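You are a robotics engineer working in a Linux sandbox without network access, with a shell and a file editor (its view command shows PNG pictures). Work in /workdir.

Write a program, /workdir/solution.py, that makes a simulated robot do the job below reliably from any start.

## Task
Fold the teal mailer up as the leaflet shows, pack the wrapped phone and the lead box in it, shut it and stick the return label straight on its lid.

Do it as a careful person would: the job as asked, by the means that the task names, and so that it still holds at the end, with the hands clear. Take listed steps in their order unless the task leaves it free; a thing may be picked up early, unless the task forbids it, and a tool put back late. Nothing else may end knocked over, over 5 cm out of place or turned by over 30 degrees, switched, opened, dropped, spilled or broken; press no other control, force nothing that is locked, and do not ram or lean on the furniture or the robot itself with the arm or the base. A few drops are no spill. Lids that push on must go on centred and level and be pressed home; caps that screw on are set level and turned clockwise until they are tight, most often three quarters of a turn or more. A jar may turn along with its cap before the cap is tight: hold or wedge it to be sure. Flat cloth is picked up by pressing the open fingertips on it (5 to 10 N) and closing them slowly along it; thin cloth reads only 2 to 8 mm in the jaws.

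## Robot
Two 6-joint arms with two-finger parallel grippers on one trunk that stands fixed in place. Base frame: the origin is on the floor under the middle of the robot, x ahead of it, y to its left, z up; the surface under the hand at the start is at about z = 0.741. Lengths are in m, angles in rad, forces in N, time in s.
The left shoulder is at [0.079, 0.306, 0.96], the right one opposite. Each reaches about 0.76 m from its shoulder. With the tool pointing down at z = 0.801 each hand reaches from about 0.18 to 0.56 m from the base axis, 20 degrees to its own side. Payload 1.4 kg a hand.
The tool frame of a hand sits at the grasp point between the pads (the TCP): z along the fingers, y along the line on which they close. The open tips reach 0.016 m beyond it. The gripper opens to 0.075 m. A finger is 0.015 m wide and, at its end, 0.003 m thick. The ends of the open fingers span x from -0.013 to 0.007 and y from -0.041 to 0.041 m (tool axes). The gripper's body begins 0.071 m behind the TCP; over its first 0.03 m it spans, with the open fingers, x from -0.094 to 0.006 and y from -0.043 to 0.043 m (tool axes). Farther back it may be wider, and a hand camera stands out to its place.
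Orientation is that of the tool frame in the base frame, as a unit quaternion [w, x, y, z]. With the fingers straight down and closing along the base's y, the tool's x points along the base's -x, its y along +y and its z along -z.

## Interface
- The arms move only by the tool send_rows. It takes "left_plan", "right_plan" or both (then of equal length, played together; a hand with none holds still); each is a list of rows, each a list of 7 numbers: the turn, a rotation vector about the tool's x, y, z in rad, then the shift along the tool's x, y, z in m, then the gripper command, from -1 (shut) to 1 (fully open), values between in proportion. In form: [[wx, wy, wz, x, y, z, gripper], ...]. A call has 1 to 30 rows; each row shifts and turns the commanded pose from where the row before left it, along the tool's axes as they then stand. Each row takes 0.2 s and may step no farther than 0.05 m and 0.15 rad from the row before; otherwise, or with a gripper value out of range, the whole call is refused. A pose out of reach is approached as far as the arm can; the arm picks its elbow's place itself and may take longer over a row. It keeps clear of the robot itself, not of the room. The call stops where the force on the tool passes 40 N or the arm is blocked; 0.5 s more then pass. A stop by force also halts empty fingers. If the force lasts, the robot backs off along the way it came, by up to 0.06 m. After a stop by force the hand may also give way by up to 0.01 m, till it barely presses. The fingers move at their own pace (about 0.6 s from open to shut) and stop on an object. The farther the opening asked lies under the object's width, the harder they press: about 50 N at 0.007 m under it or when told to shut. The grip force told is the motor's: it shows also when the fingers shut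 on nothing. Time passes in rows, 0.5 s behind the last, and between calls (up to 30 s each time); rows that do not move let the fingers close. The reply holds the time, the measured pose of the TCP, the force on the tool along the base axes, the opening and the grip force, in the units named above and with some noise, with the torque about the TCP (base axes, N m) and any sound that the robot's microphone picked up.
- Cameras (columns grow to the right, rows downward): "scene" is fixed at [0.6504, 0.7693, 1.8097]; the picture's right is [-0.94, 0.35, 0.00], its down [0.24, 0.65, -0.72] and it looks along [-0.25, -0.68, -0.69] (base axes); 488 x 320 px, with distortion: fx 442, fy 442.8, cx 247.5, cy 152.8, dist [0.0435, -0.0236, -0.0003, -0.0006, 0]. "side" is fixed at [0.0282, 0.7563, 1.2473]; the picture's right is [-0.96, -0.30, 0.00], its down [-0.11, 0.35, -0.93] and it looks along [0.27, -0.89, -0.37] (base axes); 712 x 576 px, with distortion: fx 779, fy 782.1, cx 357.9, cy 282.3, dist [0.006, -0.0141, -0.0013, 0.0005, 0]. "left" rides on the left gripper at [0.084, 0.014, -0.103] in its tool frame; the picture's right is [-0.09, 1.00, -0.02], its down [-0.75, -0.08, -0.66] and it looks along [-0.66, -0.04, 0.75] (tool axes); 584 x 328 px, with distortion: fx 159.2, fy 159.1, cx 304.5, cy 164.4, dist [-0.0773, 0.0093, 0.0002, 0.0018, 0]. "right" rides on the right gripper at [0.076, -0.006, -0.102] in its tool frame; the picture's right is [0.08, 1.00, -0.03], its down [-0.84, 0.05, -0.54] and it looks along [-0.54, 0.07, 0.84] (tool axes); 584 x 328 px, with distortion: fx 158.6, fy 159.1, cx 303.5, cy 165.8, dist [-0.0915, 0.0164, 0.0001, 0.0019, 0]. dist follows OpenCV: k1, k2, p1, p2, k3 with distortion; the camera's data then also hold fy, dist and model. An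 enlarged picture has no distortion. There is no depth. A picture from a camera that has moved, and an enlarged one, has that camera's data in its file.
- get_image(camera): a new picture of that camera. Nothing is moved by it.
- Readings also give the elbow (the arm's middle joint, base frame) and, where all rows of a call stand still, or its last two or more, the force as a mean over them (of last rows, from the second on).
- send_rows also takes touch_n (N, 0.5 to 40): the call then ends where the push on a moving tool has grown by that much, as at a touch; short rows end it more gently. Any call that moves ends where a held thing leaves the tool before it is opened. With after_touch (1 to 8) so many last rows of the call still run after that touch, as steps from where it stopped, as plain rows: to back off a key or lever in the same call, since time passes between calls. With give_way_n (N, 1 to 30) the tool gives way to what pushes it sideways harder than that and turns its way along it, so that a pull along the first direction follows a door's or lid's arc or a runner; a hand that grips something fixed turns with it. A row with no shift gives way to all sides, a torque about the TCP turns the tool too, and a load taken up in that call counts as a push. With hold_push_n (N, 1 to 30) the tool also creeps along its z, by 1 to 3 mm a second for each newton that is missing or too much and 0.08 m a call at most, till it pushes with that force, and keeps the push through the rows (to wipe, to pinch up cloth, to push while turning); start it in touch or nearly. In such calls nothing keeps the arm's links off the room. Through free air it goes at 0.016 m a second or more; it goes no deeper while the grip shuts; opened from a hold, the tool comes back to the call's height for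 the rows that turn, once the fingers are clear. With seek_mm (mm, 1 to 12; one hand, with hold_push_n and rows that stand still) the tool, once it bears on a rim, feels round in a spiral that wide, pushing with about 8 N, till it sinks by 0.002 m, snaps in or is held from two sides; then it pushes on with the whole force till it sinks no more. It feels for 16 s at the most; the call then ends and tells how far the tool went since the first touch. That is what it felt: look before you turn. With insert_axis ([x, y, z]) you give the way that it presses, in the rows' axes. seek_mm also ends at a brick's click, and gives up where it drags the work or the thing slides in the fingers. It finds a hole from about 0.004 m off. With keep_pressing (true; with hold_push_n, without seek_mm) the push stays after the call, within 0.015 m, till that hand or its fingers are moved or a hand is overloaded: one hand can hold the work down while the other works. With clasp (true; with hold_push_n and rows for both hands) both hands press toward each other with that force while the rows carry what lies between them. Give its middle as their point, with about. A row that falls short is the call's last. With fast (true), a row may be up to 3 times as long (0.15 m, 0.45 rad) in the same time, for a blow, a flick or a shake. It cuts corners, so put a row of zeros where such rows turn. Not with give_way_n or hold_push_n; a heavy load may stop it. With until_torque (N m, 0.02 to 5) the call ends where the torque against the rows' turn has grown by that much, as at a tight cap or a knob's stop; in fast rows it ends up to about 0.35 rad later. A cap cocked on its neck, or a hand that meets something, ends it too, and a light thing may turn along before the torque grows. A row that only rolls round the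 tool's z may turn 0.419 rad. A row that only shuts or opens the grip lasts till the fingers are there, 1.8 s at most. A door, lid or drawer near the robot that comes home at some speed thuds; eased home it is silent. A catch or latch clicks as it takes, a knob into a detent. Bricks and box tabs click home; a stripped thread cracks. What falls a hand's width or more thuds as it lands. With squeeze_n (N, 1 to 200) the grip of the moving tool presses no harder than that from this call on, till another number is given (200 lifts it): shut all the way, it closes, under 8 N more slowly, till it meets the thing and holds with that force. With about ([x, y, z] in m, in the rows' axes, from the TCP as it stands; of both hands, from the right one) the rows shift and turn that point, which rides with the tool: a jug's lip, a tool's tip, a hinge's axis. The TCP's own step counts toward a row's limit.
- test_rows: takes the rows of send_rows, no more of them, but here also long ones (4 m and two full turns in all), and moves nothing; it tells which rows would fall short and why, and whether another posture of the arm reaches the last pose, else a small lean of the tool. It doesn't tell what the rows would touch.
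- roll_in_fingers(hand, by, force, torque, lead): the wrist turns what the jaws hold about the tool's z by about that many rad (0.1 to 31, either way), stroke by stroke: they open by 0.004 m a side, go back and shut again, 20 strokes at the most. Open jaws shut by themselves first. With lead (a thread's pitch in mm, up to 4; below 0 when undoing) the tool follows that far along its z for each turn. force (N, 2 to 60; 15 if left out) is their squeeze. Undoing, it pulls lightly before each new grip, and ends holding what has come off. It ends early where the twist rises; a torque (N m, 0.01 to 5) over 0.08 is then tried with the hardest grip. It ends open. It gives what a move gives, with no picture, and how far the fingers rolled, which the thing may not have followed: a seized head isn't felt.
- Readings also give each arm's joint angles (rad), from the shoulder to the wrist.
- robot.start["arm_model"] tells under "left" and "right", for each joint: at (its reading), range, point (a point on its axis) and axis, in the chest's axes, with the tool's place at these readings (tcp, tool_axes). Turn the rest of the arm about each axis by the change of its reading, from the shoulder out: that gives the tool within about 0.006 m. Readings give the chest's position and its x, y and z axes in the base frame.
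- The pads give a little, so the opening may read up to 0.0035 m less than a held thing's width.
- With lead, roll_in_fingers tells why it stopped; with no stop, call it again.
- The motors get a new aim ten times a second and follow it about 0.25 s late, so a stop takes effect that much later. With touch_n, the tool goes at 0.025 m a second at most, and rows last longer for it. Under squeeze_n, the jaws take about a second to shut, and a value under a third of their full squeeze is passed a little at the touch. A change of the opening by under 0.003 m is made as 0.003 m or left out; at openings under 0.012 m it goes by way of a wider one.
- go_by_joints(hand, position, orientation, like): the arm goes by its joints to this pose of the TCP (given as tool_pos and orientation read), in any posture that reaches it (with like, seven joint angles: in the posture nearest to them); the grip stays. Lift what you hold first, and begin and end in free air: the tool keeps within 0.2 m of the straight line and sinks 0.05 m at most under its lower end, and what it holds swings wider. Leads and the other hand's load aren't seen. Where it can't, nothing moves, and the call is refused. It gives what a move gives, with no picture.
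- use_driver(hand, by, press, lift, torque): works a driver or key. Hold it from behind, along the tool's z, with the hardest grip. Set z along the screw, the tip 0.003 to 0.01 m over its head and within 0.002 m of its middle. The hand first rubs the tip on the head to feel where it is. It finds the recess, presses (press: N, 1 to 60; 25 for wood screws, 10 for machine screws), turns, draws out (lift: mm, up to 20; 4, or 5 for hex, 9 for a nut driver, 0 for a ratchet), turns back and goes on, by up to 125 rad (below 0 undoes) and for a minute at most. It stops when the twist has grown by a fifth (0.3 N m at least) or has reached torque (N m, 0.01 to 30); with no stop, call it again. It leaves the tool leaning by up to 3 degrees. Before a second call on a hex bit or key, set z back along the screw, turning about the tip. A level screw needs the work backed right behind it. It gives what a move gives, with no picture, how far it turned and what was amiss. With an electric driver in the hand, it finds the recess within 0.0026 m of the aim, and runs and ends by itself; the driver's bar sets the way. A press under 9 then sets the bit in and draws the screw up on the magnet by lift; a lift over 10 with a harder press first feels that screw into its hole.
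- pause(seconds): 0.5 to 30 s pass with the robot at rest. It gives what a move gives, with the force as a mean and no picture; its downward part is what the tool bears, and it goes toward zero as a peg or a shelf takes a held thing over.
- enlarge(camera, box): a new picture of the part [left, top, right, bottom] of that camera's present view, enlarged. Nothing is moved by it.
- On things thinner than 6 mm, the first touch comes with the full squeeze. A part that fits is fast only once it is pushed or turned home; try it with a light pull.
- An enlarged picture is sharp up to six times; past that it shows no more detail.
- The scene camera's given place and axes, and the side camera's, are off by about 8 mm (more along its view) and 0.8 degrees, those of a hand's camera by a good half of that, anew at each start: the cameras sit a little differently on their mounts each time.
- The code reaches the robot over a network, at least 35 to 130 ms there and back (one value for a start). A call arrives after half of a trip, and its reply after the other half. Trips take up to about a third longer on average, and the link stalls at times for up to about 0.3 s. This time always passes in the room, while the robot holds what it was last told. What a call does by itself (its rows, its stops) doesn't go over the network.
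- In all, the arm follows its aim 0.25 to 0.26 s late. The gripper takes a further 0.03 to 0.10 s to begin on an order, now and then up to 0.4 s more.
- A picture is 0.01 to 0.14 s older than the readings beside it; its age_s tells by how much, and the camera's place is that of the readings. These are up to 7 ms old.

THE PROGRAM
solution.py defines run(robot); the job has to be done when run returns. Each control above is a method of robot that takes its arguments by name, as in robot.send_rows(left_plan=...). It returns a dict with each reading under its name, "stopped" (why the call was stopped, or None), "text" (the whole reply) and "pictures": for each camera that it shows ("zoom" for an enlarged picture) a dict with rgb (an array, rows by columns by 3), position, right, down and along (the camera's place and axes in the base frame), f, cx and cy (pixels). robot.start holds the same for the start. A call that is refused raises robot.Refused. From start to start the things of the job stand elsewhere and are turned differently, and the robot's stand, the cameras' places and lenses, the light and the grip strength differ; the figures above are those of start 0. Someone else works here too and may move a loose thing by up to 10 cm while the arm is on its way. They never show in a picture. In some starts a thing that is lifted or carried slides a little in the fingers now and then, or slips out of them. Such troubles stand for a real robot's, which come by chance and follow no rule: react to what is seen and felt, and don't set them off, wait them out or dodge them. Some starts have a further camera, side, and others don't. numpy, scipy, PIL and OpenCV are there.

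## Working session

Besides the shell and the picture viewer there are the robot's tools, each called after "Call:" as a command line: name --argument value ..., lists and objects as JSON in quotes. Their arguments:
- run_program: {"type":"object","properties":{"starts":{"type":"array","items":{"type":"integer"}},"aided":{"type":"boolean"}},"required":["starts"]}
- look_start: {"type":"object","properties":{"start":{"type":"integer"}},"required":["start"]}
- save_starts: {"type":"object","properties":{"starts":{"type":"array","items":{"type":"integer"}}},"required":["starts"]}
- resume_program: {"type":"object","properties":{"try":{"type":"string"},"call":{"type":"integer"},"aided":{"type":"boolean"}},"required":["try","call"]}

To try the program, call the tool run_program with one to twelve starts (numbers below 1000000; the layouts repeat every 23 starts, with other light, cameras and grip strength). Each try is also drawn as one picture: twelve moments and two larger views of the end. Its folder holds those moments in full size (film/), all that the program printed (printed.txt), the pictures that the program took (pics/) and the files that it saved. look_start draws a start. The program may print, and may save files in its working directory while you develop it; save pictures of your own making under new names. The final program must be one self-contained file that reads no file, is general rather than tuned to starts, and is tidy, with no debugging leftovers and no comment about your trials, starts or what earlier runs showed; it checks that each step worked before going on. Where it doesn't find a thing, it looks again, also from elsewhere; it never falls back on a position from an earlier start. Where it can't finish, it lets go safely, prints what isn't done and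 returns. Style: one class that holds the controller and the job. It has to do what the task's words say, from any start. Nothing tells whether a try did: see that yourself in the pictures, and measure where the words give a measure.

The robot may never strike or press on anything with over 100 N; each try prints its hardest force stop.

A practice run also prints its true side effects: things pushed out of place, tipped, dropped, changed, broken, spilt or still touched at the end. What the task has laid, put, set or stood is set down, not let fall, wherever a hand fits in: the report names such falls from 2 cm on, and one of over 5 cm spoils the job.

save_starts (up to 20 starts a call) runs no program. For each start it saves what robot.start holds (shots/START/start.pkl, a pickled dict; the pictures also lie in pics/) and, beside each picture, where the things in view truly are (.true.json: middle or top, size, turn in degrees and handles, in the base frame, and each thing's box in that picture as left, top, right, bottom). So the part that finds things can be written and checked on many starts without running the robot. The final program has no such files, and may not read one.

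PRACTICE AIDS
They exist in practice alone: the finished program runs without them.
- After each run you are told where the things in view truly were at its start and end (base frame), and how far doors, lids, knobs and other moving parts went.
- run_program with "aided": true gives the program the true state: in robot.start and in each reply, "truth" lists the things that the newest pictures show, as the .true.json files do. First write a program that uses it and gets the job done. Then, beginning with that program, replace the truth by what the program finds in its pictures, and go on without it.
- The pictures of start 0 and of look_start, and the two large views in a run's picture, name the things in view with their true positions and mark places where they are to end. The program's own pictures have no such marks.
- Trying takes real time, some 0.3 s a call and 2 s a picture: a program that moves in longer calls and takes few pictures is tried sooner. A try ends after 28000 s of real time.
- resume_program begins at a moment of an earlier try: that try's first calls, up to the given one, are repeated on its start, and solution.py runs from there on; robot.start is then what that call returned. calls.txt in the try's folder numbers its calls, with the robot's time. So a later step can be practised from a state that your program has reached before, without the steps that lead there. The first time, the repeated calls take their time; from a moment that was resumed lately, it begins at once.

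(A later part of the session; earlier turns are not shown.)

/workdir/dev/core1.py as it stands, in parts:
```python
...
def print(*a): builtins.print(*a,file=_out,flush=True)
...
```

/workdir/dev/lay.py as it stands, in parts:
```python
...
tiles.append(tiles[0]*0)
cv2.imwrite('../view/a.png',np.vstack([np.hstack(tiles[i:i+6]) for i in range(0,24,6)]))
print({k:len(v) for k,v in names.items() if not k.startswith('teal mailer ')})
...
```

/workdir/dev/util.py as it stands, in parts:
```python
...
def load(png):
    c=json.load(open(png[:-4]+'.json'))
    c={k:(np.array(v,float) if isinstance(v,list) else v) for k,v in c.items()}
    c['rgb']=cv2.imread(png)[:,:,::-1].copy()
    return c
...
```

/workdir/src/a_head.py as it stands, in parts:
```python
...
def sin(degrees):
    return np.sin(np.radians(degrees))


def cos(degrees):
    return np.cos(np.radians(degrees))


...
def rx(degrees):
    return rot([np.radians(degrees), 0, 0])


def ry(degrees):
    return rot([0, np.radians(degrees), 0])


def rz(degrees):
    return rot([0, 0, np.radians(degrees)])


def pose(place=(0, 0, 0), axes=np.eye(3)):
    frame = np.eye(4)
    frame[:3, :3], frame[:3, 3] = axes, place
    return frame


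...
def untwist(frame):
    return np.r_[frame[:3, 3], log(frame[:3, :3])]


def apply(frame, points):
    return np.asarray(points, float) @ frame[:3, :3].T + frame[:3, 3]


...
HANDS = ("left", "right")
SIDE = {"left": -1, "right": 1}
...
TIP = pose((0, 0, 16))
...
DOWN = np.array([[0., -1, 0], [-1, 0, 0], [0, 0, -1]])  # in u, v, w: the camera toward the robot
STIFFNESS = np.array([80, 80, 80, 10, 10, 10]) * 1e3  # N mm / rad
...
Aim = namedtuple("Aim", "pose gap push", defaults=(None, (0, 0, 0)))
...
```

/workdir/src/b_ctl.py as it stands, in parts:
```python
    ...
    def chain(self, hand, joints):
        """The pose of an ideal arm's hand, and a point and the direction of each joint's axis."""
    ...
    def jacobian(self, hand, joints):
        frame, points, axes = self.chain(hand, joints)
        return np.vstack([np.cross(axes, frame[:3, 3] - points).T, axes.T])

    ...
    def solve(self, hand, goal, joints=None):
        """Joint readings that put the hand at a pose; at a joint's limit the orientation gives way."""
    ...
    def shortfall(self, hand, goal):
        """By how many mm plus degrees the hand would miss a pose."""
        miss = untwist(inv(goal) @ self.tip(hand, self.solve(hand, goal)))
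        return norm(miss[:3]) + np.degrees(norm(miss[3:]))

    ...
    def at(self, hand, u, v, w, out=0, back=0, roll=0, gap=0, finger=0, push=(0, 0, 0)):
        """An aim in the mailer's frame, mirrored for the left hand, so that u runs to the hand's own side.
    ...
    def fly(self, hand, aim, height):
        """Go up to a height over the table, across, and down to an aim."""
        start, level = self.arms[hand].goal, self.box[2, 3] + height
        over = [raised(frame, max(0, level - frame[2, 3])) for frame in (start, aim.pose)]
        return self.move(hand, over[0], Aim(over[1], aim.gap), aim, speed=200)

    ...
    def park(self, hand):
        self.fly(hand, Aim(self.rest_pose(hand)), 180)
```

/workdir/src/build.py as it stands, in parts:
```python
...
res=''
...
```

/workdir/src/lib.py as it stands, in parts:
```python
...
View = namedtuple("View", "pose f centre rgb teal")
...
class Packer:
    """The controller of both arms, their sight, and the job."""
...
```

```bash
cd /workdir/src; cat c_see.py x_exp.py dev.py build.py
```

```text
    # ------------------------------------------------------------ sight

    @staticmethod
    def camera_pose(picture):
        return pose(1e3 * np.array(picture["position"]), squared([picture[k] for k in ("right", "down", "along")]))

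    def eye(self, hand):
        arm = self.arms[hand]
        return self.tip(hand) @ arm.mount @ twist(arm.errors[4])

    def view(self, hand, points=None):
        """An undistorted picture from a hand's camera, enlarged to hold the given points."""
        f, centre, size = self.arms[hand].lens
        middle, half = size / 2, size / 2
        if points is not None:
            seen = apply(inv(self.eye(hand)), points)
            pixels = np.clip(f * seen[:, :2] / np.maximum(seen[:, 2:], 10) + centre, 0, size)
            half = size * np.clip(((np.ptp(pixels, axis=0) / 2 + 12) / size).max(), 0.1, 0.5)
            middle = np.clip((pixels.min(0) + pixels.max(0)) / 2, half, size - half)
        box = np.round(np.r_[middle - half, middle + half]).astype(int).tolist()
        picture = self.robot.enlarge(camera=hand, box=box)["pictures"]["zoom"]
        rgb = cv2.GaussianBlur(picture["rgb"].astype(np.float32), (0, 0), 0.7)
        return View(self.eye(hand), picture["f"], np.array([picture["cx"], picture["cy"]]), rgb,
                    rgb @ np.float32([-1.25, 0.5, 0.5]))

    @staticmethod
    def project(view, points):
        seen = apply(inv(view.pose), points)
        return view.f * seen[..., :2] / np.maximum(seen[..., 2:], 1) + view.centre

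    @staticmethod
    def sample(image, pixels, outside=np.nan):
        """An image's values at an array of pixels."""
        grid = np.float32(pixels).reshape(-1, pixels.shape[-2], 2)
        values = cv2.remap(image, grid, None, cv2.INTER_LINEAR, borderValue=(outside,) * 3)
        return values.reshape(pixels.shape[:-1] + image.shape[2:])

    @staticmethod
    def teal_mask(view):
        return view.teal > 5 + 0.2 * view.rgb[..., 1:].mean(2)

    def outline(self, names=NAMES, box=None, folds=None):
        """Points along the edges of some of the mailer's panels."""
        chosen = np.isin(EDGES.panel, [NAMES.index(name) for name in names])
        frames = ((self.box if box is None else box) @ panel_frames(self.folds if folds is None else folds))
        frames = frames[EDGES.panel[chosen]]
        return np.einsum("nij,nj->ni", frames[:, :3, :3], EDGES.place[chosen]) + frames[:, :3, 3]

    def visible_edges(self, view, box, folds):
        """The edge points that a view should show: places, pixels, outward normals there, panels."""
        frames = box @ panel_frames(folds)
        back = inv(frames)
        eyes = (back @ view.pose[:, 3])[:, :3]
        face = np.sign(eyes[EDGES.panel, 2])
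        bent = np.array([folds[name] for name in NAMES])[EDGES.hinge] > 35
        broad = abs(eyes[EDGES.panel, 2]) > 0.15 * norm(eyes[EDGES.panel] - EDGES.place, axis=1)
        keep = broad & ((EDGES.hinge == 0) | bent & (face < 0))
        panel = EDGES.panel[keep]
        axes = frames[panel, :3, :3]
        place, tangent, outward = (np.einsum("nij,nj->ni", axes, vectors[keep])
                                   for vectors in (EDGES.place, EDGES.tangent, EDGES.outward))
        place += frames[panel, :3, 3] + CARD * face[keep, None] * axes[:, :, 2]
        local = place @ back[:, :3, :3].transpose(0, 2, 1) + back[:, None, :3, 3]
        share = eyes[:, None, 2] / (eyes[:, None, 2] - local[..., 2] + 1e-9)
        pierced = panel_at(eyes[:, None] + share[..., None] * (local - eyes[:, None]))
        hidden = ((share > 0) & (share < 0.997) & (pierced == np.arange(len(NAMES))[:, None])).any(0)
        pixel = self.project(view, place)
        normal = (self.project(view, place + tangent) - pixel)[:, ::-1] * (1, -1)
        normal *= np.sign(((self.project(view, place + outward) - pixel) * normal).sum(1))[:, None]
        normal /= norm(normal, axis=1)[:, None] + 1e-9
        keep = ~hidden & (pixel > 3).all(1) & (pixel < np.array(view.teal.shape[::-1]) - 4).all(1)
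        return place[keep], pixel[keep], normal[keep], panel[keep]

    def edge_strength(self, view, pixel, normal, reach):
        """How much the picture looks like a teal panel's edge at offsets along the normals."""
        offsets = np.arange(-reach - 2, reach + 2.01, 0.5)
        line = pixel[:, None] + offsets[:, None] * normal[:, None]
        aside = normal[:, None, ::-1] * (1.5, -1.5)
        teal = sum(self.sample(view.teal, line + k * aside) for k in (-1, 0, 1)) / 3
        inside = teal[:, :-8]
        drop = (teal[:, 2:-6] + teal[:, 3:-5] - teal[:, 5:-3] - teal[:, 6:-2]) / 2
        strength = np.nan_to_num(np.maximum(drop, -0.5 * drop))
        return offsets[4:-4], strength, np.nan_to_num(inside)

    def fit(self, views, box, folds, hinges=(), slack=(15, 15, 1, 0.002, 0.002, 0.1), reaches=(16, 10, 6, 4, 3)):
        """Pull the mailer's pose and some of its folds onto the edges in the views."""
        spread = np.r_[slack, [10] * len(hinges)]
        total, folds = np.zeros(len(spread)), dict(folds)
        result = SimpleNamespace(box=box, folds=folds, count=0, share=0, information=None)
        for reach in reaches:
            matches = [self.match_edges(view, box, folds, hinges, reach) for view in views]
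            slope, miss, found = (np.concatenate(part) for part in zip(*matches))
            if found.sum() < 15:
                return result
            step = np.zeros(len(spread))
            for width in (1, 0.5, 0.25, 0.2):
                weight = found / (1 + ((miss - slope @ step) / (width * reach)) ** 2) ** 2
                information = slope.T @ (slope * weight[:, None])
                step = np.linalg.solve(information + np.diag(spread ** -2.0),
                                       slope.T @ (weight * miss) - total / spread ** 2)
            total += step
            box = box @ twist(step)
            for name, change in zip(hinges, step[6:]):
                folds[name] += change
        close = found & (abs(miss - slope @ step) < 1.5)
        return SimpleNamespace(box=box, folds=folds, count=close.sum(), share=close.mean(), information=information)

    def match_edges(self, view, box, folds, hinges, reach):
        """For each visible edge point: its pixel's rates of change, the offset of its edge, whether one was found."""
        place, pixel, normal, panel = self.visible_edges(view, box, folds)
        if not len(place):
            return np.zeros((0, 6 + len(hinges))), np.zeros(0), np.zeros(0, bool)
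        offsets, strength, inside = self.edge_strength(view, pixel, normal, reach)
        peak = (strength[:, 1:-1] >= strength[:, :-2]) & (strength[:, 1:-1] > strength[:, 2:])
        contrast = (strength / (abs(inside) + 15) * (inside > 6))[:, 1:-1] * peak
        best = (np.minimum(contrast, 0.3) * (1 - 0.5 * abs(offsets[1:-1]) / reach)).argmax(1)
        rows = np.arange(len(best))
        before, top, after = (strength[rows, best + k] for k in range(3))
        miss = offsets[best + 1] + np.clip(0.25 * (before - after) / np.minimum(before - 2 * top + after, -1e-6), -1, 1)
        motions = [np.broadcast_to(axis, place.shape) for axis in box[:3, :3].T]
        motions += [np.cross(axis, place - box[:3, 3]) for axis in box[:3, :3].T]
        frames = box @ panel_frames(folds)
        for name in hinges:
            index, (_, hinge, outward, _) = NAMES.index(name), PANELS[name]
            axis = np.radians(frames[index, :3, :3] @ (outward[1], -outward[0], 0))
            motions.append(np.cross(axis, place - apply(frames[index], (*hinge, 0))) * CARRIES[index, panel, None])
        moved = self.project(view, place + 1e-4 * np.array(motions))
        return 1e4 * ((moved - pixel) * normal).sum(2).T, miss, contrast[rows, best] > 0.07

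    def search(self, views, box, reach, turn):
        """The place near a pose where the mailer, folded as it is, best covers the teal in the views."""
        grid = np.array(list(product(np.arange(-205, 210, 15), np.arange(-110, 280, 15), [0])), float)
        grid = grid[panel_at(grid) < 255]
        frames = panel_frames(self.folds)[panel_at(grid)]
        skin = np.einsum("nij,nj->ni", frames[:, :3, :3], grid) + frames[:, :3, 3]
        masks = [np.float32(np.where(self.teal_mask(view), 1, 0.5 * (view.rgb.max(2) < 60))) for view in views]
        for _ in range(3):
            shifts = np.array(list(product(*[np.linspace(-reach, reach, 13)] * 2, [0])))
            options = []
            for angle in np.linspace(-turn, turn, 11):
                turned = box @ pose(axes=rz(angle))
                points = apply(turned, skin) + shifts[:, None]
                cover = sum(self.sample(mask, self.project(view, points), 0.5).mean(1)
                            for view, mask in zip(views, masks))
                options.append((cover.max(), pose(shifts[cover.argmax()]) @ turned))
            box = max(options, key=lambda option: option[0])[1]
            reach, turn = reach / 4, turn / 3.5
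        return box

    def scan(self, views, name, low, high):
        """The fold of one hinge, within a range, that the views support best."""
        angles, scores = np.arange(low, high + 1, 2.0), []
        for angle in angles:
            score = 0
            for view in views:
                _, pixel, normal, panel = self.visible_edges(view, self.box, {**self.folds, name: angle})
                mine = CARRIES[NAMES.index(name), panel]
                if mine.any():
                    _, strength, inside = self.edge_strength(view, pixel[mine], normal[mine], 3)
                    score += (np.minimum((strength / (abs(inside) + 15) * (inside > 6)).max(1), 0.2) - 0.07).sum()
            scores.append(score)
        return angles[np.convolve(scores, [1, 2, 1], "same").argmax()]

    def look(self, ranges=None, hands=HANDS):
        """Find the mailer anew, and the folds of the hinges for which ranges are given."""
        ranges = ranges or {}
        extremes = [{**self.folds, **{name: span[k] for name, span in ranges.items()}} for k in (0, 1)]
        points = np.vstack([self.outline(folds=folds) for folds in extremes])
        views = [self.view(hand, points) for hand in hands]
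        self.interpret(views, ranges)

    def interpret(self, views, ranges):
        self.folds.update({name: np.mean(span) for name, span in ranges.items()})
        loose = [name for name in NAMES if self.folds[name] > 8 and name not in ranges]
        found = self.fit(views, self.box, self.folds, loose + list(ranges))
        self.box = self.level(found.box)
        for name, span in ranges.items():
            self.folds[name] = self.scan(views, name, *span)
        found = self.fit(views, self.box, self.folds, loose + list(ranges), reaches=(8, 5, 3))
        self.box, self.folds = self.level(found.box), found.folds
        return found

    def level(self, box):
        return pose((*box[:2, 3], self.box[2, 3]), rz(heading(box)))

    # ------------------------------------------------------------ calibration

    def sight_blank(self, hand, guess):
        """The flat blank's pose as one hand's camera sees it, with what is needed to calibrate by it."""
        view = self.view(hand, apply(guess, 1.25 * EDGES.place))
        slack = (50, 50, 50, 0.1, 0.1, 0.2)
        found = self.fit([view], guess, self.folds, slack=slack, reaches=(30, 20, 12, 8, 5, 3, 3))
        if found.share < 0.6:
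            again = self.fit([view], self.search([view], guess, 130, 40), self.folds, slack=slack,
                             reaches=(30, 20, 12, 8, 5, 3, 3))
            found = max(found, again, key=lambda result: result.count)
        if found.count < 100 or found.share < 0.45:
            return None
        joints = self.read_joints(hand)
        noise = 0.3 * inv(found.information) + np.diag([0.3] * 3 + [0.001] * 3) ** 2
        return SimpleNamespace(box=found.box, seen=inv(view.pose) @ found.box, joints=joints,
                               terms=self.error_terms(hand, joints, self.arms[hand].sense),
                               weight=np.linalg.cholesky(inv(noise)).T)

    def fit_errors(self, hand, sights):
        """The arm's errors and the blank's pose that explain the sights best, and each sight's misfit."""
        arm = self.arms[hand]

        def unpack(x):
            return x[:30].reshape(5, 6) * ERROR_SIZE, self.box @ twist(x[30:] * (50, 50, 50, 0.003, 0.003, 0.2))

        def misfits(x):
            errors, box = unpack(x)
            mount = arm.mount @ twist(errors[4])
            eyes = [self.chain(hand, s.joints + (errors[:4] * s.terms).sum(0))[0] @ mount for s in sights]
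            return np.array([s.weight @ untwist(inv(eye @ s.seen) @ box) for eye, s in zip(eyes, sights)])

        x = np.zeros(36)
        for loss in ("linear", "soft_l1"):
            x = least_squares(lambda x: np.r_[misfits(x).ravel(), x], x, loss=loss, f_scale=3, max_nfev=6).x
        return (*unpack(x), np.sqrt((misfits(x) ** 2).mean(1)))

    def calibrate(self):
        """Find the blank, and each arm's errors from views of it in many postures."""
        self.move_both({hand: [self.rest_pose(hand)] for hand in HANDS}, 200)
        self.box = self.search([self.view(hand) for hand in HANDS], self.box, 240, 70)
        postures = [(130, 60, 150, 20, 0, 0), (190, 20, 75, 10, 0, 30), (60, 40, 110, -5, 5, 0),
                    (0, 70, 130, 10, 30, -15), (70, 110, 150, 35, 25, 10), (60, 50, 100, 55, 10, 0),
                    (150, 70, 80, 50, -15, 20), (60, 70, 140, 35, -20, 70), (120, 60, 90, 10, 0, 95),
                    (40, 40, 150, 10, 30, 80), (110, 20, 90, 25, 45, 60), (170, 60, 170, 25, 10, 40)]
        blanks = {}
        for hand in HANDS:
            sign, sights = SIDE[hand], []
            anchor = np.array([np.clip(self.box[0, 3], 320, 420), np.clip(self.box[1, 3], -80, 30), self.box[2, 3]])
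            for k, (u, v, w, out, back, roll) in enumerate(postures):
                axes = rz(-90) @ ry(sign * out) @ rx(back) @ rz(sign * roll) @ DOWN
                goal = pose(anchor + (v, -sign * u, w), axes)
                self.move(hand, Aim(goal, 0), goal, speed=200)
                sight = self.sight_blank(hand, sights[-1].box if sights else self.box)
                sights += [sight] if sight else []
            self.park(hand)
            self.arms[hand].errors, blanks[hand], misfit = self.fit_errors(hand, sights)
            self.note("cal", hand, len(sights), misfit.round(1), untwist(blanks[hand]).round(3))
        middle = blend(blanks["left"], blanks["right"], 0.5)
        self.box = pose(middle[:3, 3], rz(heading(middle)))
        for hand, arm in self.arms.items():
            arm.base = self.box @ inv(blanks[hand])
            arm.goal = self.tip(hand, arm.joints)

    def t1(self):
        self.report()
        self.look()
        for hand in HANDS:
            for u,v,out,back in ((60,0,0,0),(60,0,30,25),(180,20,10,0)):
                self.fly(hand,self.at(hand,u,v,15,out,back),60);self.where(hand,'fly');self.settle(hand);self.where(hand,'settled')
                self.move(hand,self.at(hand,u,v,1,out,back),self.at(hand,u,v,1,out,back,push=(0,0,-4)),speed=30);self.where(hand,'4N')
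                self.move(hand,self.at(hand,u,v,1,out,back,push=(0,0,-14)),speed=30);self.where(hand,'14N')
                self.look(hands=[hand])
            self.park(hand)
        self.view('right',apply(self.box,[(-100,350,0),(250,350,250)]))



# ================================================================ development harness
import pickle, base64, zlib, time, sys, traceback
np.set_printoptions(suppress=True, linewidth=220, precision=1)
OUT = open('out.txt', 'w')
def short(n): return ''.join(w[0] for w in n.split()) if 'wing' not in n else n[0]+'W'
class Spy:
    def __init__(s, robot): s.r = robot; s.n = 0; s.truth = {}; s.fresh = set(); s.take(robot.start); s.t = robot.start['time_s']
    def take(s, r, moved=True):
        if moved: s.fresh = set()
        for t in r.get('truth', []):
            n = t['name'].replace('teal mailer ', ''); s.truth[n] = t; s.fresh.add(n)
    def __getattr__(s, k):
        f = getattr(s.r, k)
        if k in ('start', 'Refused'): return f
        def g(**kw):
            r = f(**kw); s.n += 1; s.take(r, k not in ('enlarge', 'get_image', 'test_rows')); s.t = r.get('time_s', s.t)
            if k in ('send_rows', 'go_by_joints', 'pause'):
                extra = [l for l in r['text'].split('\n') if not l.startswith(('left_', 'right_', 'chest', 'time_s')) and 'joints allow' not in l]
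                if extra: print('  !! call', s.n, 't%.0f' % s.t, [a for a in kw if 'plan' in a], 'STOP' if r['stopped'] else '', ' '.join(extra)[:330], file=OUT, flush=True)
            return r
        return g
class Dev(Packer):
    saved = []
    def note(s, *a): print('[%d t%.0f c%.0f]' % (s.robot.n, s.robot.t, time.process_time()), *a, file=OUT, flush=True)
    def true_box(s):
        m = s.robot.truth['teal mailer']; return pose(1e3*np.array(m['centre']), rz(m['yaw']))
    def report(s, tag=''):
        R = s.robot
        f = ' '.join('%s=%.0f%s' % (short(n), s.folds[n], '(%.0f)' % R.truth[n]['now'] if n in R.fresh else '') for n in NAMES[1:] if abs(s.folds[n]) > 2 or n in R.fresh and abs(R.truth[n]['now']) > 2)
        e = ''
        if 'teal mailer' in R.fresh:
            if not hasattr(s, 'G'): s.G = s.box[:3, 3] - s.true_box()[:3, 3]; s.note('gauge', s.G)
            e = 'err %s %.1f tilt %s' % ((s.box[:2, 3] - s.G[:2] - s.true_box()[:2, 3]).round(), heading(s.box) - heading(s.true_box()), R.truth['teal mailer']['tilt'])
        s.note(tag, s.box[:2, 3].round(), '%.1f' % heading(s.box), e, f)
    def interpret(s, views, ranges):
        before = dict(box=s.box, folds=dict(s.folds), ranges=ranges, n=s.robot.n, views=[(v.pose, v.f, v.centre, cv2.imencode('.png', v.rgb.round().astype(np.uint8))[1]) for v in views], truth={n: s.robot.truth[n] for n in s.robot.fresh})
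        r = Packer.interpret(s, views, ranges)
        pickle.dump(dict(before, after=(s.box, s.folds)), open('look%04d.pkl' % s.robot.n, 'wb'))
        s.report('look %d %.2f' % (r.count, r.share)); return r
    def view(s, hand, points=None):
        v = Packer.view(s, hand, points)
        if KEEP: pickle.dump(dict(view=(v.pose, v.f, v.centre, cv2.imencode('.png', v.rgb.round().astype(np.uint8))[1]), box=s.box, folds=s.folds, truth=s.robot.truth), open('view%04d.pkl' % s.robot.n, 'wb'))
        return v
    def where(s, hand, tag=''):
        m = [SIDE[hand], 1, 1]; B = inv(s.box)
        s.note(tag, hand[0], 'tip', apply(B, s.tip(hand)[:3, 3])*m, 'miss', B[:3, :3] @ (s.tip(hand) - s.arms[hand].goal)[:3, 3]*m, 'rot %.0f' % np.degrees(norm(untwist(inv(s.tip(hand)) @ s.arms[hand].goal)[3:])), 'F', B[:3, :3] @ s.reply[hand+'_ft_force']*m, 'gap %.1f' % (1e3*s.reply[hand+'_finger_gap']),
               ' '.join('%s=%.1f' % (short(n), s.robot.truth[n]['now']) for n in NAMES[1:] if n in s.robot.fresh and abs(s.robot.truth[n]['now']) > .3))
    def shot(s, cam='side', half=170, p=None):
        S = s.cams.get(cam)
        if S is None: return
        q = apply(inv(s.camera_pose(S)), apply(s.box, (0, 20, 60)) if p is None else p); u = S['f']*q[:2]/q[2] + (S['cx'], S['cy']); k = half*S['f']/q[2]; H, W = S['shape']
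        s.robot.enlarge(camera=cam, box=[int(max(0, u[0]-k*W/H)), int(max(0, u[1]-k)), int(min(W, u[0]+k*W/H)), int(min(H, u[1]+k))])
    def checkpoint(s, name):
        d = {k: v for k, v in s.__dict__.items() if k not in ('robot', 'reply')}
        pickle.dump(dict(d=d, n=s.robot.n, key=s.reply['left_joint angles']+s.reply['right_joint angles']), open('ck_%s.pkl' % name, 'wb')); s.note('== checkpoint', name, 'call', s.robot.n)
def run(robot):
    spy = Spy(robot); stages = STAGES
    if RESUME:
        key = np.array(robot.start['left_joint angles']+robot.start['right_joint angles'])
        ck = min(pickle.loads(zlib.decompress(base64.b64decode(RESUME))), key=lambda c: abs(key-c['key']).max())
        job = Dev.__new__(Dev); job.__dict__.update(ck['d']); job.robot = spy; job.reply = robot.start; spy.n = ck['n']
    else:
        job = Dev(spy); job.cams = {k: dict({a: b for a, b in v.items() if a != 'rgb'}, shape=v['rgb'].shape[:2]) for k, v in robot.start['pictures'].items()}
    try:
        for name in stages:
            getattr(job, name)(); job.wait(0.5); job.checkpoint(name)
    except Exception:
        job.note('FAILED', traceback.format_exc()[-900:])
#!/usr/bin/env python3
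# build.py stage1,stage2 [resume: runprefix(es) checkpointname] ; env KEEP=1 saves all views
import sys,glob,os,pickle,zlib,base64
os.chdir('/workdir/src')
src=''.join(open(f).read() for f in sorted(glob.glob('[a-z]_*.py')))
res=''
if len(sys.argv)>2:
    cks=[]
    for p in sys.argv[2].split(','):
        for f in sorted(glob.glob(f'/workdir/runs/{p}*/ck_{sys.argv[3]}.pkl')):
            cks.append(pickle.load(open(f,'rb')));print(f.split('/')[3],'call',cks[-1]['n'])
    res=base64.b64encode(zlib.compress(pickle.dumps(cks))).decode()
open('/workdir/solution.py','w').write(src+open('dev.py').read()+f"STAGES={sys.argv[1].split(',')!r}\nKEEP={os.environ.get('KEEP','')!r}\nRESUME={res!r}\n")
open('/workdir/src/lib.py','w').write(src)
compile(open('/workdir/solution.py').read(),'solution.py','exec')
```

```bash
cd /workdir; ls runs/023_start14/pics | tail -4; ls runs/023_start0/pics | tail -4; cat dev/mont.py; cat dev/last.sh; cat dev/util.py; ls dev
```

```text
125_zoom.json
125_zoom.png
127_zoom.json
127_zoom.png
127_zoom.json
127_zoom.png
129_zoom.json
129_zoom.png
import sys,cv2,numpy as np,os
# mont.py out cols scale files...
out,cols,sc=sys.argv[1],int(sys.argv[2]),float(sys.argv[3])
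fs=sys.argv[4:]
ims=[cv2.imread(f) for f in fs]
ims=[cv2.resize(i,None,fx=sc,fy=sc,interpolation=cv2.INTER_CUBIC if sc>1 else cv2.INTER_AREA) for i in ims]
h=max(i.shape[0] for i in ims);w=max(i.shape[1] for i in ims)
rows=(len(ims)+cols-1)//cols
M=np.zeros((rows*h,cols*w,3),np.uint8)
for k,(i,f) in enumerate(zip(ims,fs)):
    cv2.putText(i,os.path.basename(f)[:-4],(3,14),0,0.5,(0,0,0),3)
    cv2.putText(i,os.path.basename(f)[:-4],(3,14),0,0.5,(0,255,255),1)
    M[k//cols*h:k//cols*h+i.shape[0],k%cols*w:k%cols*w+i.shape[1]]=i
cv2.imwrite('/workdir/view/'+out+'.png',M)
#!/bin/bash
# last.sh nlines cols scale
d=$(ls -d /workdir/runs/* | tail -1)
head -${1:-20} $d/out.txt | cut -c1-260
ls $d/pics/*zoom.png >/dev/null 2>&1 && python3 /workdir/dev/mont.py a ${2:-3} ${3:-1} $d/pics/*zoom.png
import json,glob,pickle,numpy as np,cv2
def load(png):
    c=json.load(open(png[:-4]+'.json'))
    c={k:(np.array(v,float) if isinstance(v,list) else v) for k,v in c.items()}
    c['rgb']=cv2.imread(png)[:,:,::-1].copy()
    return c
def proj(c,P):
    R=np.array([c['right'],c['down'],c['along']]);q=(P-c['position'])@R.T
    x,y=q[...,0]/q[...,2],q[...,1]/q[...,2]
    if 'dist' in c:
        k1,k2,p1,p2,k3=c['dist'];r=x*x+y*y;s=1+r*(k1+r*(k2+r*k3))
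        x,y=x*s+2*p1*x*y+p2*(r+2*x*x),y*s+p1*(r+2*y*y)+2*p2*x*y
    return np.stack([x*c['f']+c['cx'],y*c.get('fy',c['f'])+c['cy']],-1)
def truth(s):
    T={}
    for f in glob.glob(f'/workdir/shots/{s}/pics/*.true.json'):
        for t in json.load(open(f))['things']: T[t['name']]=t
    return T
def rect(c,o,yaw,ur,vr,res):
    a=np.radians(yaw);U=np.array([np.cos(a),np.sin(a),0]);V=np.array([-np.sin(a),np.cos(a),0])
    u,v=np.meshgrid(np.arange(ur[0],ur[1],res),np.arange(vr[1],vr[0],-res))
    px=proj(c,np.array(o)+u[...,None]*U+v[...,None]*V).astype(np.float32)
    return cv2.remap(c['rgb'][:,:,::-1].copy(),px[...,0],px[...,1],cv2.INTER_LINEAR)
c1.py
c2.py
cal_006_start13.pkl
cal_006_start14.pkl
core0.py
core1.py
e1.py
e2.py
e3.py
e4.py
e5.py
e6.py
e7.py
e8.py
f1.py
geo.py
last.sh
lay.py
mont.py
r1.py
r2.py
r3.py
summ.py
util.py
vis0.py
```

View /workdir/runs/023_start14/film.png

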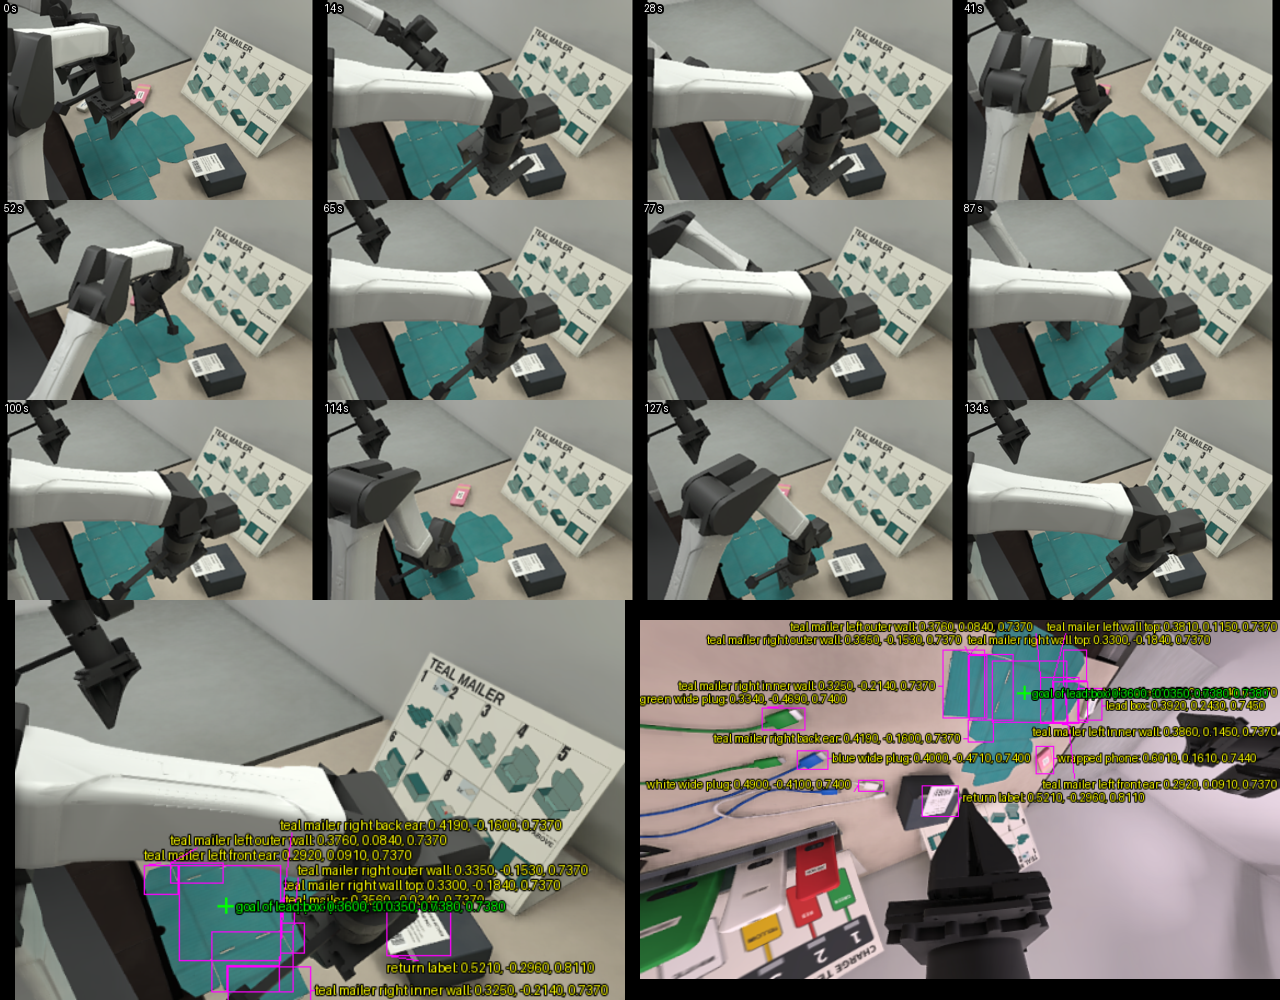

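```bash
cd /workdir; python3 - <<'E'
import cv2,numpy as np
a=cv2.imread('runs/023_start14/pics/127_zoom.png');b=cv2.imread('runs/023_start0/pics/129_zoom.png')
print(a.shape,b.shape)
w=min(a.shape[1],b.shape[1])
cv2.imwrite('view/a.png',cv2.resize(np.vstack([a[::-1,::-1][:,:w],b[::-1,::-1][:,:w]]),None,fx=1.4,fy=1.4,interpolation=cv2.INTER_CUBIC))
E
grep -n "leaflet" -i -A12 shots/0/pics/000_scene.true.json | head -40; python3 -c "
import json;d=json.load(open('/workdir/shots/0/pics/000_scene.true.json'));print([k for k in d]);[print(t) for t in d['things'] if 'mailer ' not in t['name']];print({k:v for k,v in d.items() if k!='things'})"
```

```text
(327, 584, 3) (327, 584, 3)
['time_s', 'things']
{'name': 'teal mailer', 'centre': [0.268, -0.105, 0.742], 'size': [0.181, 0.112, 0.002], 'yaw': -62.0, 'tilt': 0, 'foot_top_z': [0.741, 0.743], 'box': [235, 161, 300, 209]}
{'name': 'wrapped phone', 'centre': [0.499, 0.028, 0.751], 'size': [0.138, 0.058, 0.017], 'yaw': -93.0, 'tilt': 0, 'foot_top_z': [0.743, 0.76], 'box': [195, 213, 225, 259]}
{'name': 'lead box', 'centre': [0.38, 0.076, 0.752], 'size': [0.087, 0.046, 0.019], 'yaw': -162.0, 'tilt': 0, 'foot_top_z': [0.743, 0.762], 'box': [237, 222, 271, 252]}
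{'name': 'return label', 'centre': [0.363, -0.404, 0.816], 'size': [0.06, 0.09, 0.0], 'yaw': -117.0, 'tilt': 0, 'foot_top_z': [0.815, 0.817], 'box': [196, 110, 225, 123]}
{'name': 'label feeder', 'centre': [0.396, -0.421, 0.778], 'size': [0.12, 0.118, 0.075], 'yaw': -117.0, 'tilt': 0, 'foot_top_z': [0.741, 0.816], 'box': [180, 105, 220, 144]}
{'name': 'green wide plug', 'centre': [0.26, -0.506, 0.745], 'size': [0.017, 0.009, 0.035], 'yaw': 130.0, 'tilt': 90, 'foot_top_z': [0.741, 0.75], 'box': [227, 105, 235, 113]}
{'name': 'blue wide plug', 'centre': [0.281, -0.528, 0.746], 'size': [0.017, 0.009, 0.035], 'yaw': 167.0, 'tilt': 88, 'foot_top_z': [0.741, 0.751]}
{'name': 'blue small plug', 'centre': [0.297, -0.548, 0.745], 'size': [0.013, 0.008, 0.03], 'yaw': 172.0, 'tilt': 90, 'foot_top_z': [0.741, 0.749]}
{'time_s': 0.0}
```

View /workdir/view/a.png

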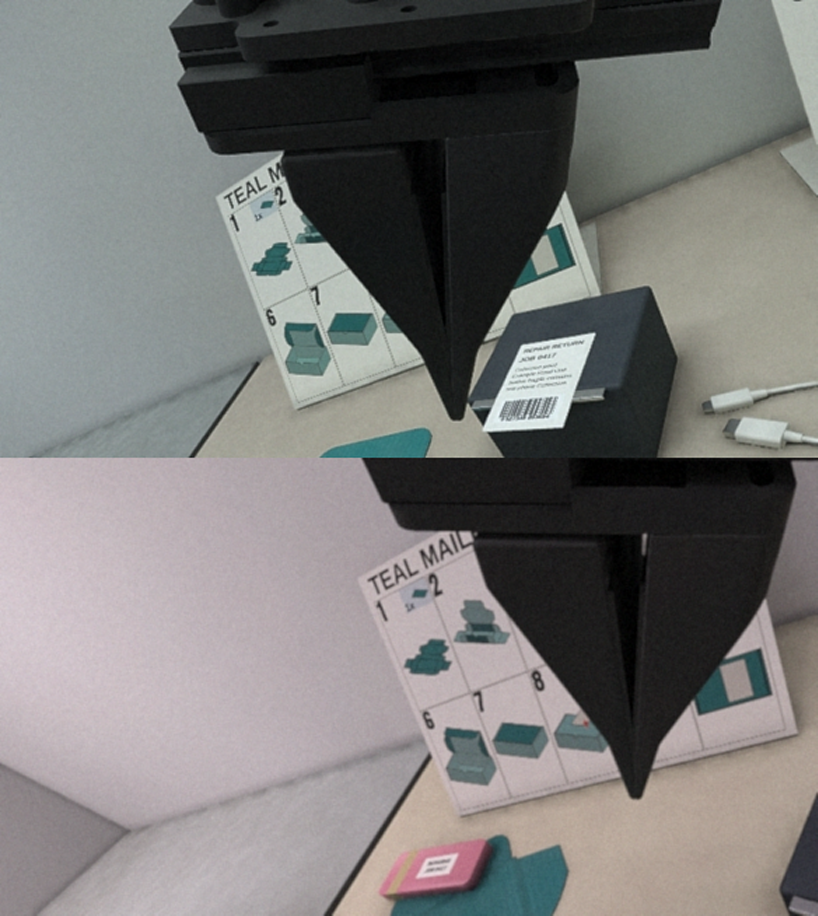

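```bash
cd /workdir/src; cat > x_exp.py <<'E'

    def t2(self):
        rng=np.random.default_rng(1);res=[]
        for hand in HANDS:
            s=SIDE[hand]
            self.fly(hand,Aim(pose((380,-s*200,self.box[2,3]+160),rz(-90)@ry(20*s)@rz(30*s)@DOWN),40),200)
            cur=self.arms[hand].command@inv(TIP);n=0
            while n<(500 if hand=='right' else 200):
                par=(rng.uniform(230,430),rng.uniform(-80,380),rng.uniform(0,130),rng.uniform(-10,65),rng.uniform(-10,55),rng.uniform(-70,150))
                g=pose((par[0],-s*par[1],self.box[2,3]+par[2]),rz(-90)@ry(s*par[3])@rx(par[4])@rz(s*par[5])@DOWN)
                if self.shortfall(hand,g)>1: continue
                q=self.solve(hand,g);c=untwist(inv(cur)@self.chain(hand,q)[0]@inv(TIP))
                r=self.robot.test_rows(**{hand+'_plan':[np.r_[c[3:],c[:3]/1e3,0].tolist()]})
                res.append((hand,par,q,cur,r['text']));n+=1
            self.park(hand)
        pickle.dump(res,open('map.pkl','wb'))

E
./build.py t2 023_start14 calibrate
```

```text
023_start14 call 56
```

Call:
resume_program --try "023_start14" --call 56 --aided true

```text
start 14: the program ran to its end; ended at 146 s after 705 calls; force stops 0; side effects: none; picture: runs/024_start14/film.png
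truly, at the start (base frame, m): teal mailer middle [0.36, -0.04, 0.737], turned -100.0 degrees; wrapped phone middle [0.601, 0.161, 0.744], turned -140.0 degrees; teal mailer inside top [0.364, -0.041, 0.738], turned -100.0 degrees; lead box middle [0.392, 0.243, 0.745], turned -154.0 degrees; return label middle [0.521, -0.296, 0.811], turned -110.0 degrees; teal mailer left front ear middle [0.297, 0.085, 0.737], turned to -0.0 degrees (shut 90.0, open 0.0); teal mailer right outer wall middle [0.339, -0.159, 0.737], turned to -0.0 degrees (shut 90.0, open 0.0); teal mailer right front ear middle [0.258, -0.137, 0.737], turned to -0.0 degrees (shut 90.0, open 0.0); teal mailer left wall top middle [0.386, 0.109, 0.737], turned to 0.0 degrees (shut 90.0, open 0.0); teal mailer right wall top middle [0.334, -0.189, 0.737], turned to 0.0 degrees (shut 90.0, open 0.0); teal mailer left outer wall middle [0.381, 0.078, 0.737], turned to -0.0 degrees (shut 90.0, open 0.0); teal mailer left inner wall middle [0.391, 0.139, 0.737], turned to 0.0 degrees (shut 90.0, open 0.0); teal mailer front wall middle [0.277, -0.026, 0.737], turned to 0.0 degrees (shut 90.0, open 0.0); teal mailer right inner wall middle [0.329, -0.22, 0.737], turned to 0.0 degrees (shut 90.0, open 0.0); teal mailer right back ear middle [0.423, -0.166, 0.737], turned to 0.0 degrees (shut 90.0, open 0.0); teal mailer back wall middle [0.444, -0.055, 0.737], turned to -0.0 degrees (shut 90.0, open 0.0)
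truly, at the end (base frame, m): teal mailer middle [0.36, -0.04, 0.737], turned -100.0 degrees; wrapped phone middle [0.601, 0.161, 0.744], turned -140.0 degrees; teal mailer inside top [0.364, -0.041, 0.738], turned -100.0 degrees; lead box middle [0.392, 0.243, 0.745], turned -154.0 degrees; return label middle [0.521, -0.296, 0.811], turned -110.0 degrees; teal mailer right inner wall middle [0.329, -0.22, 0.737], turned to 0.0 degrees (shut 90.0, open 0.0); teal mailer right wall top middle [0.334, -0.189, 0.737], turned to 0.0 degrees (shut 90.0, open 0.0); green wide plug middle [0.334, -0.469, 0.74], turned -168.0 degrees; teal mailer left inner wall middle [0.391, 0.139, 0.737], turned to 0.0 degrees (shut 90.0, open 0.0); blue wide plug middle [0.4, -0.471, 0.74], turned -164.0 degrees; teal mailer right outer wall middle [0.339, -0.159, 0.737], turned to -0.0 degrees (shut 90.0, open 0.0); teal mailer left wall top middle [0.386, 0.109, 0.737], turned to 0.0 degrees (shut 90.0, open 0.0); white wide plug middle [0.49, -0.41, 0.74], turned 144.0 degrees; teal mailer left front ear middle [0.297, 0.085, 0.737], turned to -0.0 degrees (shut 90.0, open 0.0); teal mailer right back ear middle [0.423, -0.166, 0.737], turned to 0.0 degrees (shut 90.0, open 0.0); teal mailer right front ear middle [0.258, -0.137, 0.737], turned to -0.0 degrees (shut 90.0, open 0.0)
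truly, parts that move: teal mailer left front ear turns from 90 (shut) to 0 (open) degrees: -0 at the start, -0 to -0 on the way, -0 at the end; teal mailer right outer wall turns from 90 (shut) to 0 (open) degrees: -0 at the start, -0 to -0 on the way, -0 at the end; teal mailer right front ear turns from 90 (shut) to 0 (open) degrees: -0 at the start, -0 to -0 on the way, -0 at the end; teal mailer left wall top turns from 90 (shut) to 0 (open) degrees: 0 at the start, 0 to 0 on the way, 0 at the end; teal mailer right wall top turns from 90 (shut) to 0 (open) degrees: 0 at the start, 0 to 0 on the way, 0 at the end; teal mailer left outer wall turns from 90 (shut) to 0 (open) degrees: -0 at the start, -0 to -0 on the way, -0 at the end; teal mailer left inner wall turns from 90 (shut) to 0 (open) degrees: 0 at the start, 0 to 0 on the way, 0 at the end; teal mailer front wall turns from 90 (shut) to 0 (open) degrees: 0 at the start, 0 to 0 on the way, 0 at the end
```

```bash
cd /workdir/src; cat ../runs/024_start14/out.txt; cat > off.py <<'E'
import pickle,glob,sys,numpy as np,cv2
sys.path.insert(0,'/workdir/src')
from lib import *
np.set_printoptions(suppress=True, linewidth=220, precision=1)
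def job(run,name):
    f=sorted(glob.glob(f'/workdir/runs/{run}*/ck_{name}.pkl'))[0]
    j=Packer.__new__(Packer);j.__dict__.update(pickle.load(open(f,'rb'))['d']);j.note=print;return j
def mkview(t):
    rgb=cv2.imdecode(t[3],1).astype(np.float32);return View(t[0],t[1],t[2],rgb,rgb@np.float32([-1.25,.5,.5]))
E
python3 - <<'E'
from off import *
import re,collections
R=pickle.load(open('../runs/024_start14/map.pkl','rb'))
c=collections.Counter(re.sub(r'-?[\d.]+','#',r[4])[:170] for r in R)
for k,v in c.most_common(12):print(v,k)
print([r[4] for r in R if 'body' in r[4]][0])
E
```

```text
[761 t146 c8] == checkpoint t2 call 761
609 every row is in reach
54 right hand would fall short: row # (row #: the arm would meet the robot's body; short by # m and # rad; no clear posture reaches the last pose from here; it does with the
29 left hand would fall short: row # (row #: the arm would meet the robot's body; short by # m and # rad; no clear posture reaches the last pose from here; it does with the 
5 right hand would fall short: row # (row #: the arm would meet the robot's body; short by # m and # rad; no clear posture reaches the last pose from here)
2 left hand would fall short: row # (row #: the arm would meet the robot's body; short by # m and # rad; no clear posture reaches the last pose from here)
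1 right hand would fall short: row # (row #: joint # at its end (# is at the shoulder); short by # m and # rad; no clear posture reaches the last pose from here)
left hand would fall short: row 1 (row 1: the arm would meet the robot's body; short by 0.031 m and 0.297 rad; no clear posture reaches the last pose from here)
```

```bash
cd /workdir/src; python3 - <<'E'
from off import *
import re
j=job('024','t2')
R=pickle.load(open('../runs/024_start14/map.pkl','rb'))
img=np.full((700,1200,3),255,np.uint8)
rows=[]
for hand,par,q,cur,t in R:
    T,P,A=j.chain(hand,q);bad='body' in t
    pts=apply(T,[(x,y,z) for x in (103,) for y in(-20,20) for z in (-118,-150)]+[(0,0,0)]+[(x,y,-100) for x in(-97,6) for y in (-41,41)]+[(-44+28*cos(a),28*sin(a),-209) for a in range(0,360,45)])
    pts[:,1]*=-SIDE[hand]
    k=pts[:,0].argmin();p=pts[k]
    cam=pts[:4].mean(0)
    rows.append((bad,k,*p,*cam))
    col=(0,0,255) if bad else (0,160,0)
    cv2.circle(img,(int(100+p[1]),int(650-p[0]*1.5)),4 if k<4 else 2,col,-1)
    cv2.circle(img,(int(750+(p[2]-700)),int(650-p[0]*1.5)),4 if k<4 else 2,col,-1)
for x in range(0,401,50):
    cv2.line(img,(0,int(650-x*1.5)),(1200,int(650-x*1.5)),(200,200,200));cv2.putText(img,str(x),(0,int(650-x*1.5)),0,.5,0)
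for y in range(0,501,100): cv2.putText(img,'y%d'%y,(100+y,690),0,.5,0)
for y in range(700,1101,100): cv2.putText(img,'z%d'%y,(50+y,690),0,.5,0)
cv2.imwrite('../view/a.png',img[150:])
E
```

```text
(no output)
```

View /workdir/view/a.png

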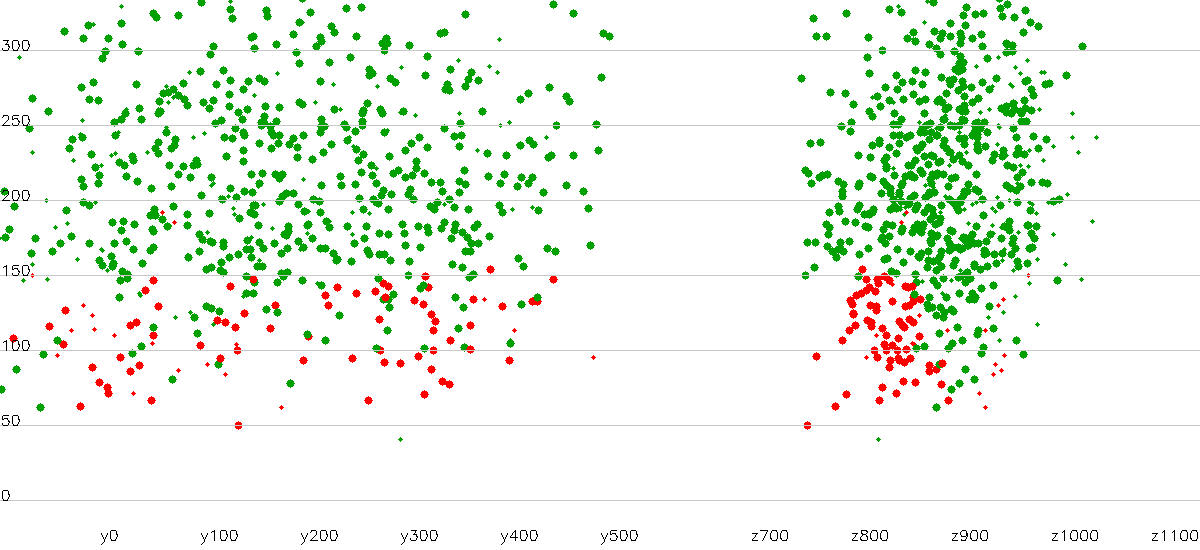

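```bash
cd /workdir/src; python3 - <<'E'
from off import *
j=job('024','t2')
R=pickle.load(open('../runs/024_start14/map.pkl','rb'))
for hand,par,q,cur,t in R:
    T,P,A=j.chain(hand,q);bad='body' in t
    pts=apply(T,[(x,y,z) for x in (103,) for y in(-20,20) for z in (-118,-150)]+[(0,0,0)]+[(x,y,-100) for x in(-97,6) for y in (-41,41)]+[(-44+28*cos(a),28*sin(a),-209) for a in range(0,360,45)])
    if bad and pts[:,0].min()>148: print(hand,np.round(par),q.round(2).tolist(),t[60:230])
print(j.arms['right'].limits.round(2).tolist(), j.arms['right'].points.round(), j.arms['right'].tool.round(2))
a=j.at('right',60,0,1,30,25,push=(0,0,-14));q=j.solve('right',a.pose);q2=q+a.push@j.jacobian('right',q)[:3]/STIFFNESS
for qq in (q,q2):
    T=j.chain('right',qq)[0];print(qq.round(2).tolist(),T[:3,3],apply(T,(103,0,-134)))
E
grep -n "^97\|^ 97" ../runs/023_start14/calls.txt | cut -c1-300
```

```text
left [362.  -4.  21.  58.  50.  88.] [0.94, 0.85, 2.57, -1.45, 1.85, -0.37]  the robot's body; short by 0.012 m and 0.052 rad; no clear posture reaches the last pose from here; it does with the tool turned by [0.0, 0.157, -0.209] rad about the ba
right [260. -58.  57.   6.  21. 110.] [1.26, 0.62, 1.78, 0.54, 1.85, -0.65] t the robot's body; short by 0.005 m and 0.017 rad; no clear posture reaches the last pose from here; it does with the tool turned by [-0.227, 0.122, -0.07] rad about the
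right [345. -45.  12.  63.  43.  78.] [0.95, 0.88, 2.51, -1.45, 1.71, -0.02] t the robot's body; short by 0.014 m and 0.052 rad; no clear posture reaches the last pose from here; it does with the tool turned by [-0.175, 0.07, -0.192] rad about the
right [331. 333.  67.  15.  47. -17.] [-0.49, -0.02, 2.87, -0.4, 1.02, 0.15] t the robot's body; short by 0.012 m and 0.087 rad; no clear posture reaches the last pose from here; it does with the tool turned by [-0.175, 0.122, -0.14] rad about the
right [320. 347.   7.  44.  30. -16.] [-0.73, 0.66, 2.33, 0.23, 0.64, -0.22] t the robot's body; short by 0.006 m and 0.035 rad; no clear posture reaches the last pose from here; it does with the tool turned by [-0.209, 0.14, -0.017] rad about the
[[-2.58, -1.54, 0.03, -1.54, 0.03, -2.06], [3.02, 2.06, 3.05, 1.54, 3.11, 2.06]] [[  60. -300.  919.]
 [  77. -289.  960.]
 [ 142. -249. 1213.]
 [ 355. -116. 1190.]
 [ 389.  -96. 1116.]
 [ 355. -116. 1081.]] [[  -1.    -0.    -0.   309.9]
 [  -0.     1.     0.  -115.2]
 [   0.     0.    -1.   933.9]
 [   0.     0.     0.     1. ]]
[0.43, 0.48, 2.57, -0.54, 1.41, 0.81] [ 349.  -101.5  735.9] [ 198.  -113.5  810.8]
[0.43, 0.54, 2.61, -0.37, 1.48, 0.78] [ 290.9 -142.4  694. ] [ 158.2 -137.8  798.6]
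97:97 120.2 s send_rows
```

```bash
cd /workdir/dev; cat e8.py | cut -c1-260; grep -n "def lean" -A12 core1.py | head -30
```

```text
def run(robot):
    c=Ctl(robot);rng=np.random.default_rng(0)
    q0={h:c.arm[h].ik(pose([0.36,0.2*s,0.93],rx(-20*s)@DOWN),c.q(h)) for h,s in zip(HANDS,(1,-1))}
    c.send({h:between(c.cmd[h],c.arm[h].fk(q0[h])) for h in HANDS})
    sg={'left':np.array([1,1,-1,-1,1,1.]),'right':np.array([-1,1,-1,-1,-1,-1.])};L=[];x=[0]
    def mv(seq,name):
        c.send({h:[c.arm[h].fk(q0[h]+sg[h]*a) for a in seq] for h in HANDS});x[0]=seq[-1]
        e=[np.round((c.q(h)-q0[h]-sg[h]*x[0])*sg[h]*1e3).astype(int) for h in HANDS]
        print('%-6s %4d'%(name,x[0]*1e3),' | '.join(' '.join('%3d'%v for v in k) for k in e))
    def lin(b,n): return list(np.linspace(x[0],b,n+1)[1:])
    for n in (3,6,20):
        mv(lin(.1,n),'n%d'%n);mv([x[0]]*5,'wait');mv(lin(0,n),'n%d'%n);mv([x[0]]*5,'wait')
    for i in range(12): mv([x[0]+.006],'step')
    for i in range(12): mv([x[0]-.006],'step')
    for i in range(3):
        mv(lin(.1,6),'n6');mv([.1+.04*(1-k/10)*(-1)**k for k in range(11) for j in range(i+1)][:30]+[.1],'dith%d'%(i+1));mv(lin(0,6),'n6')
```

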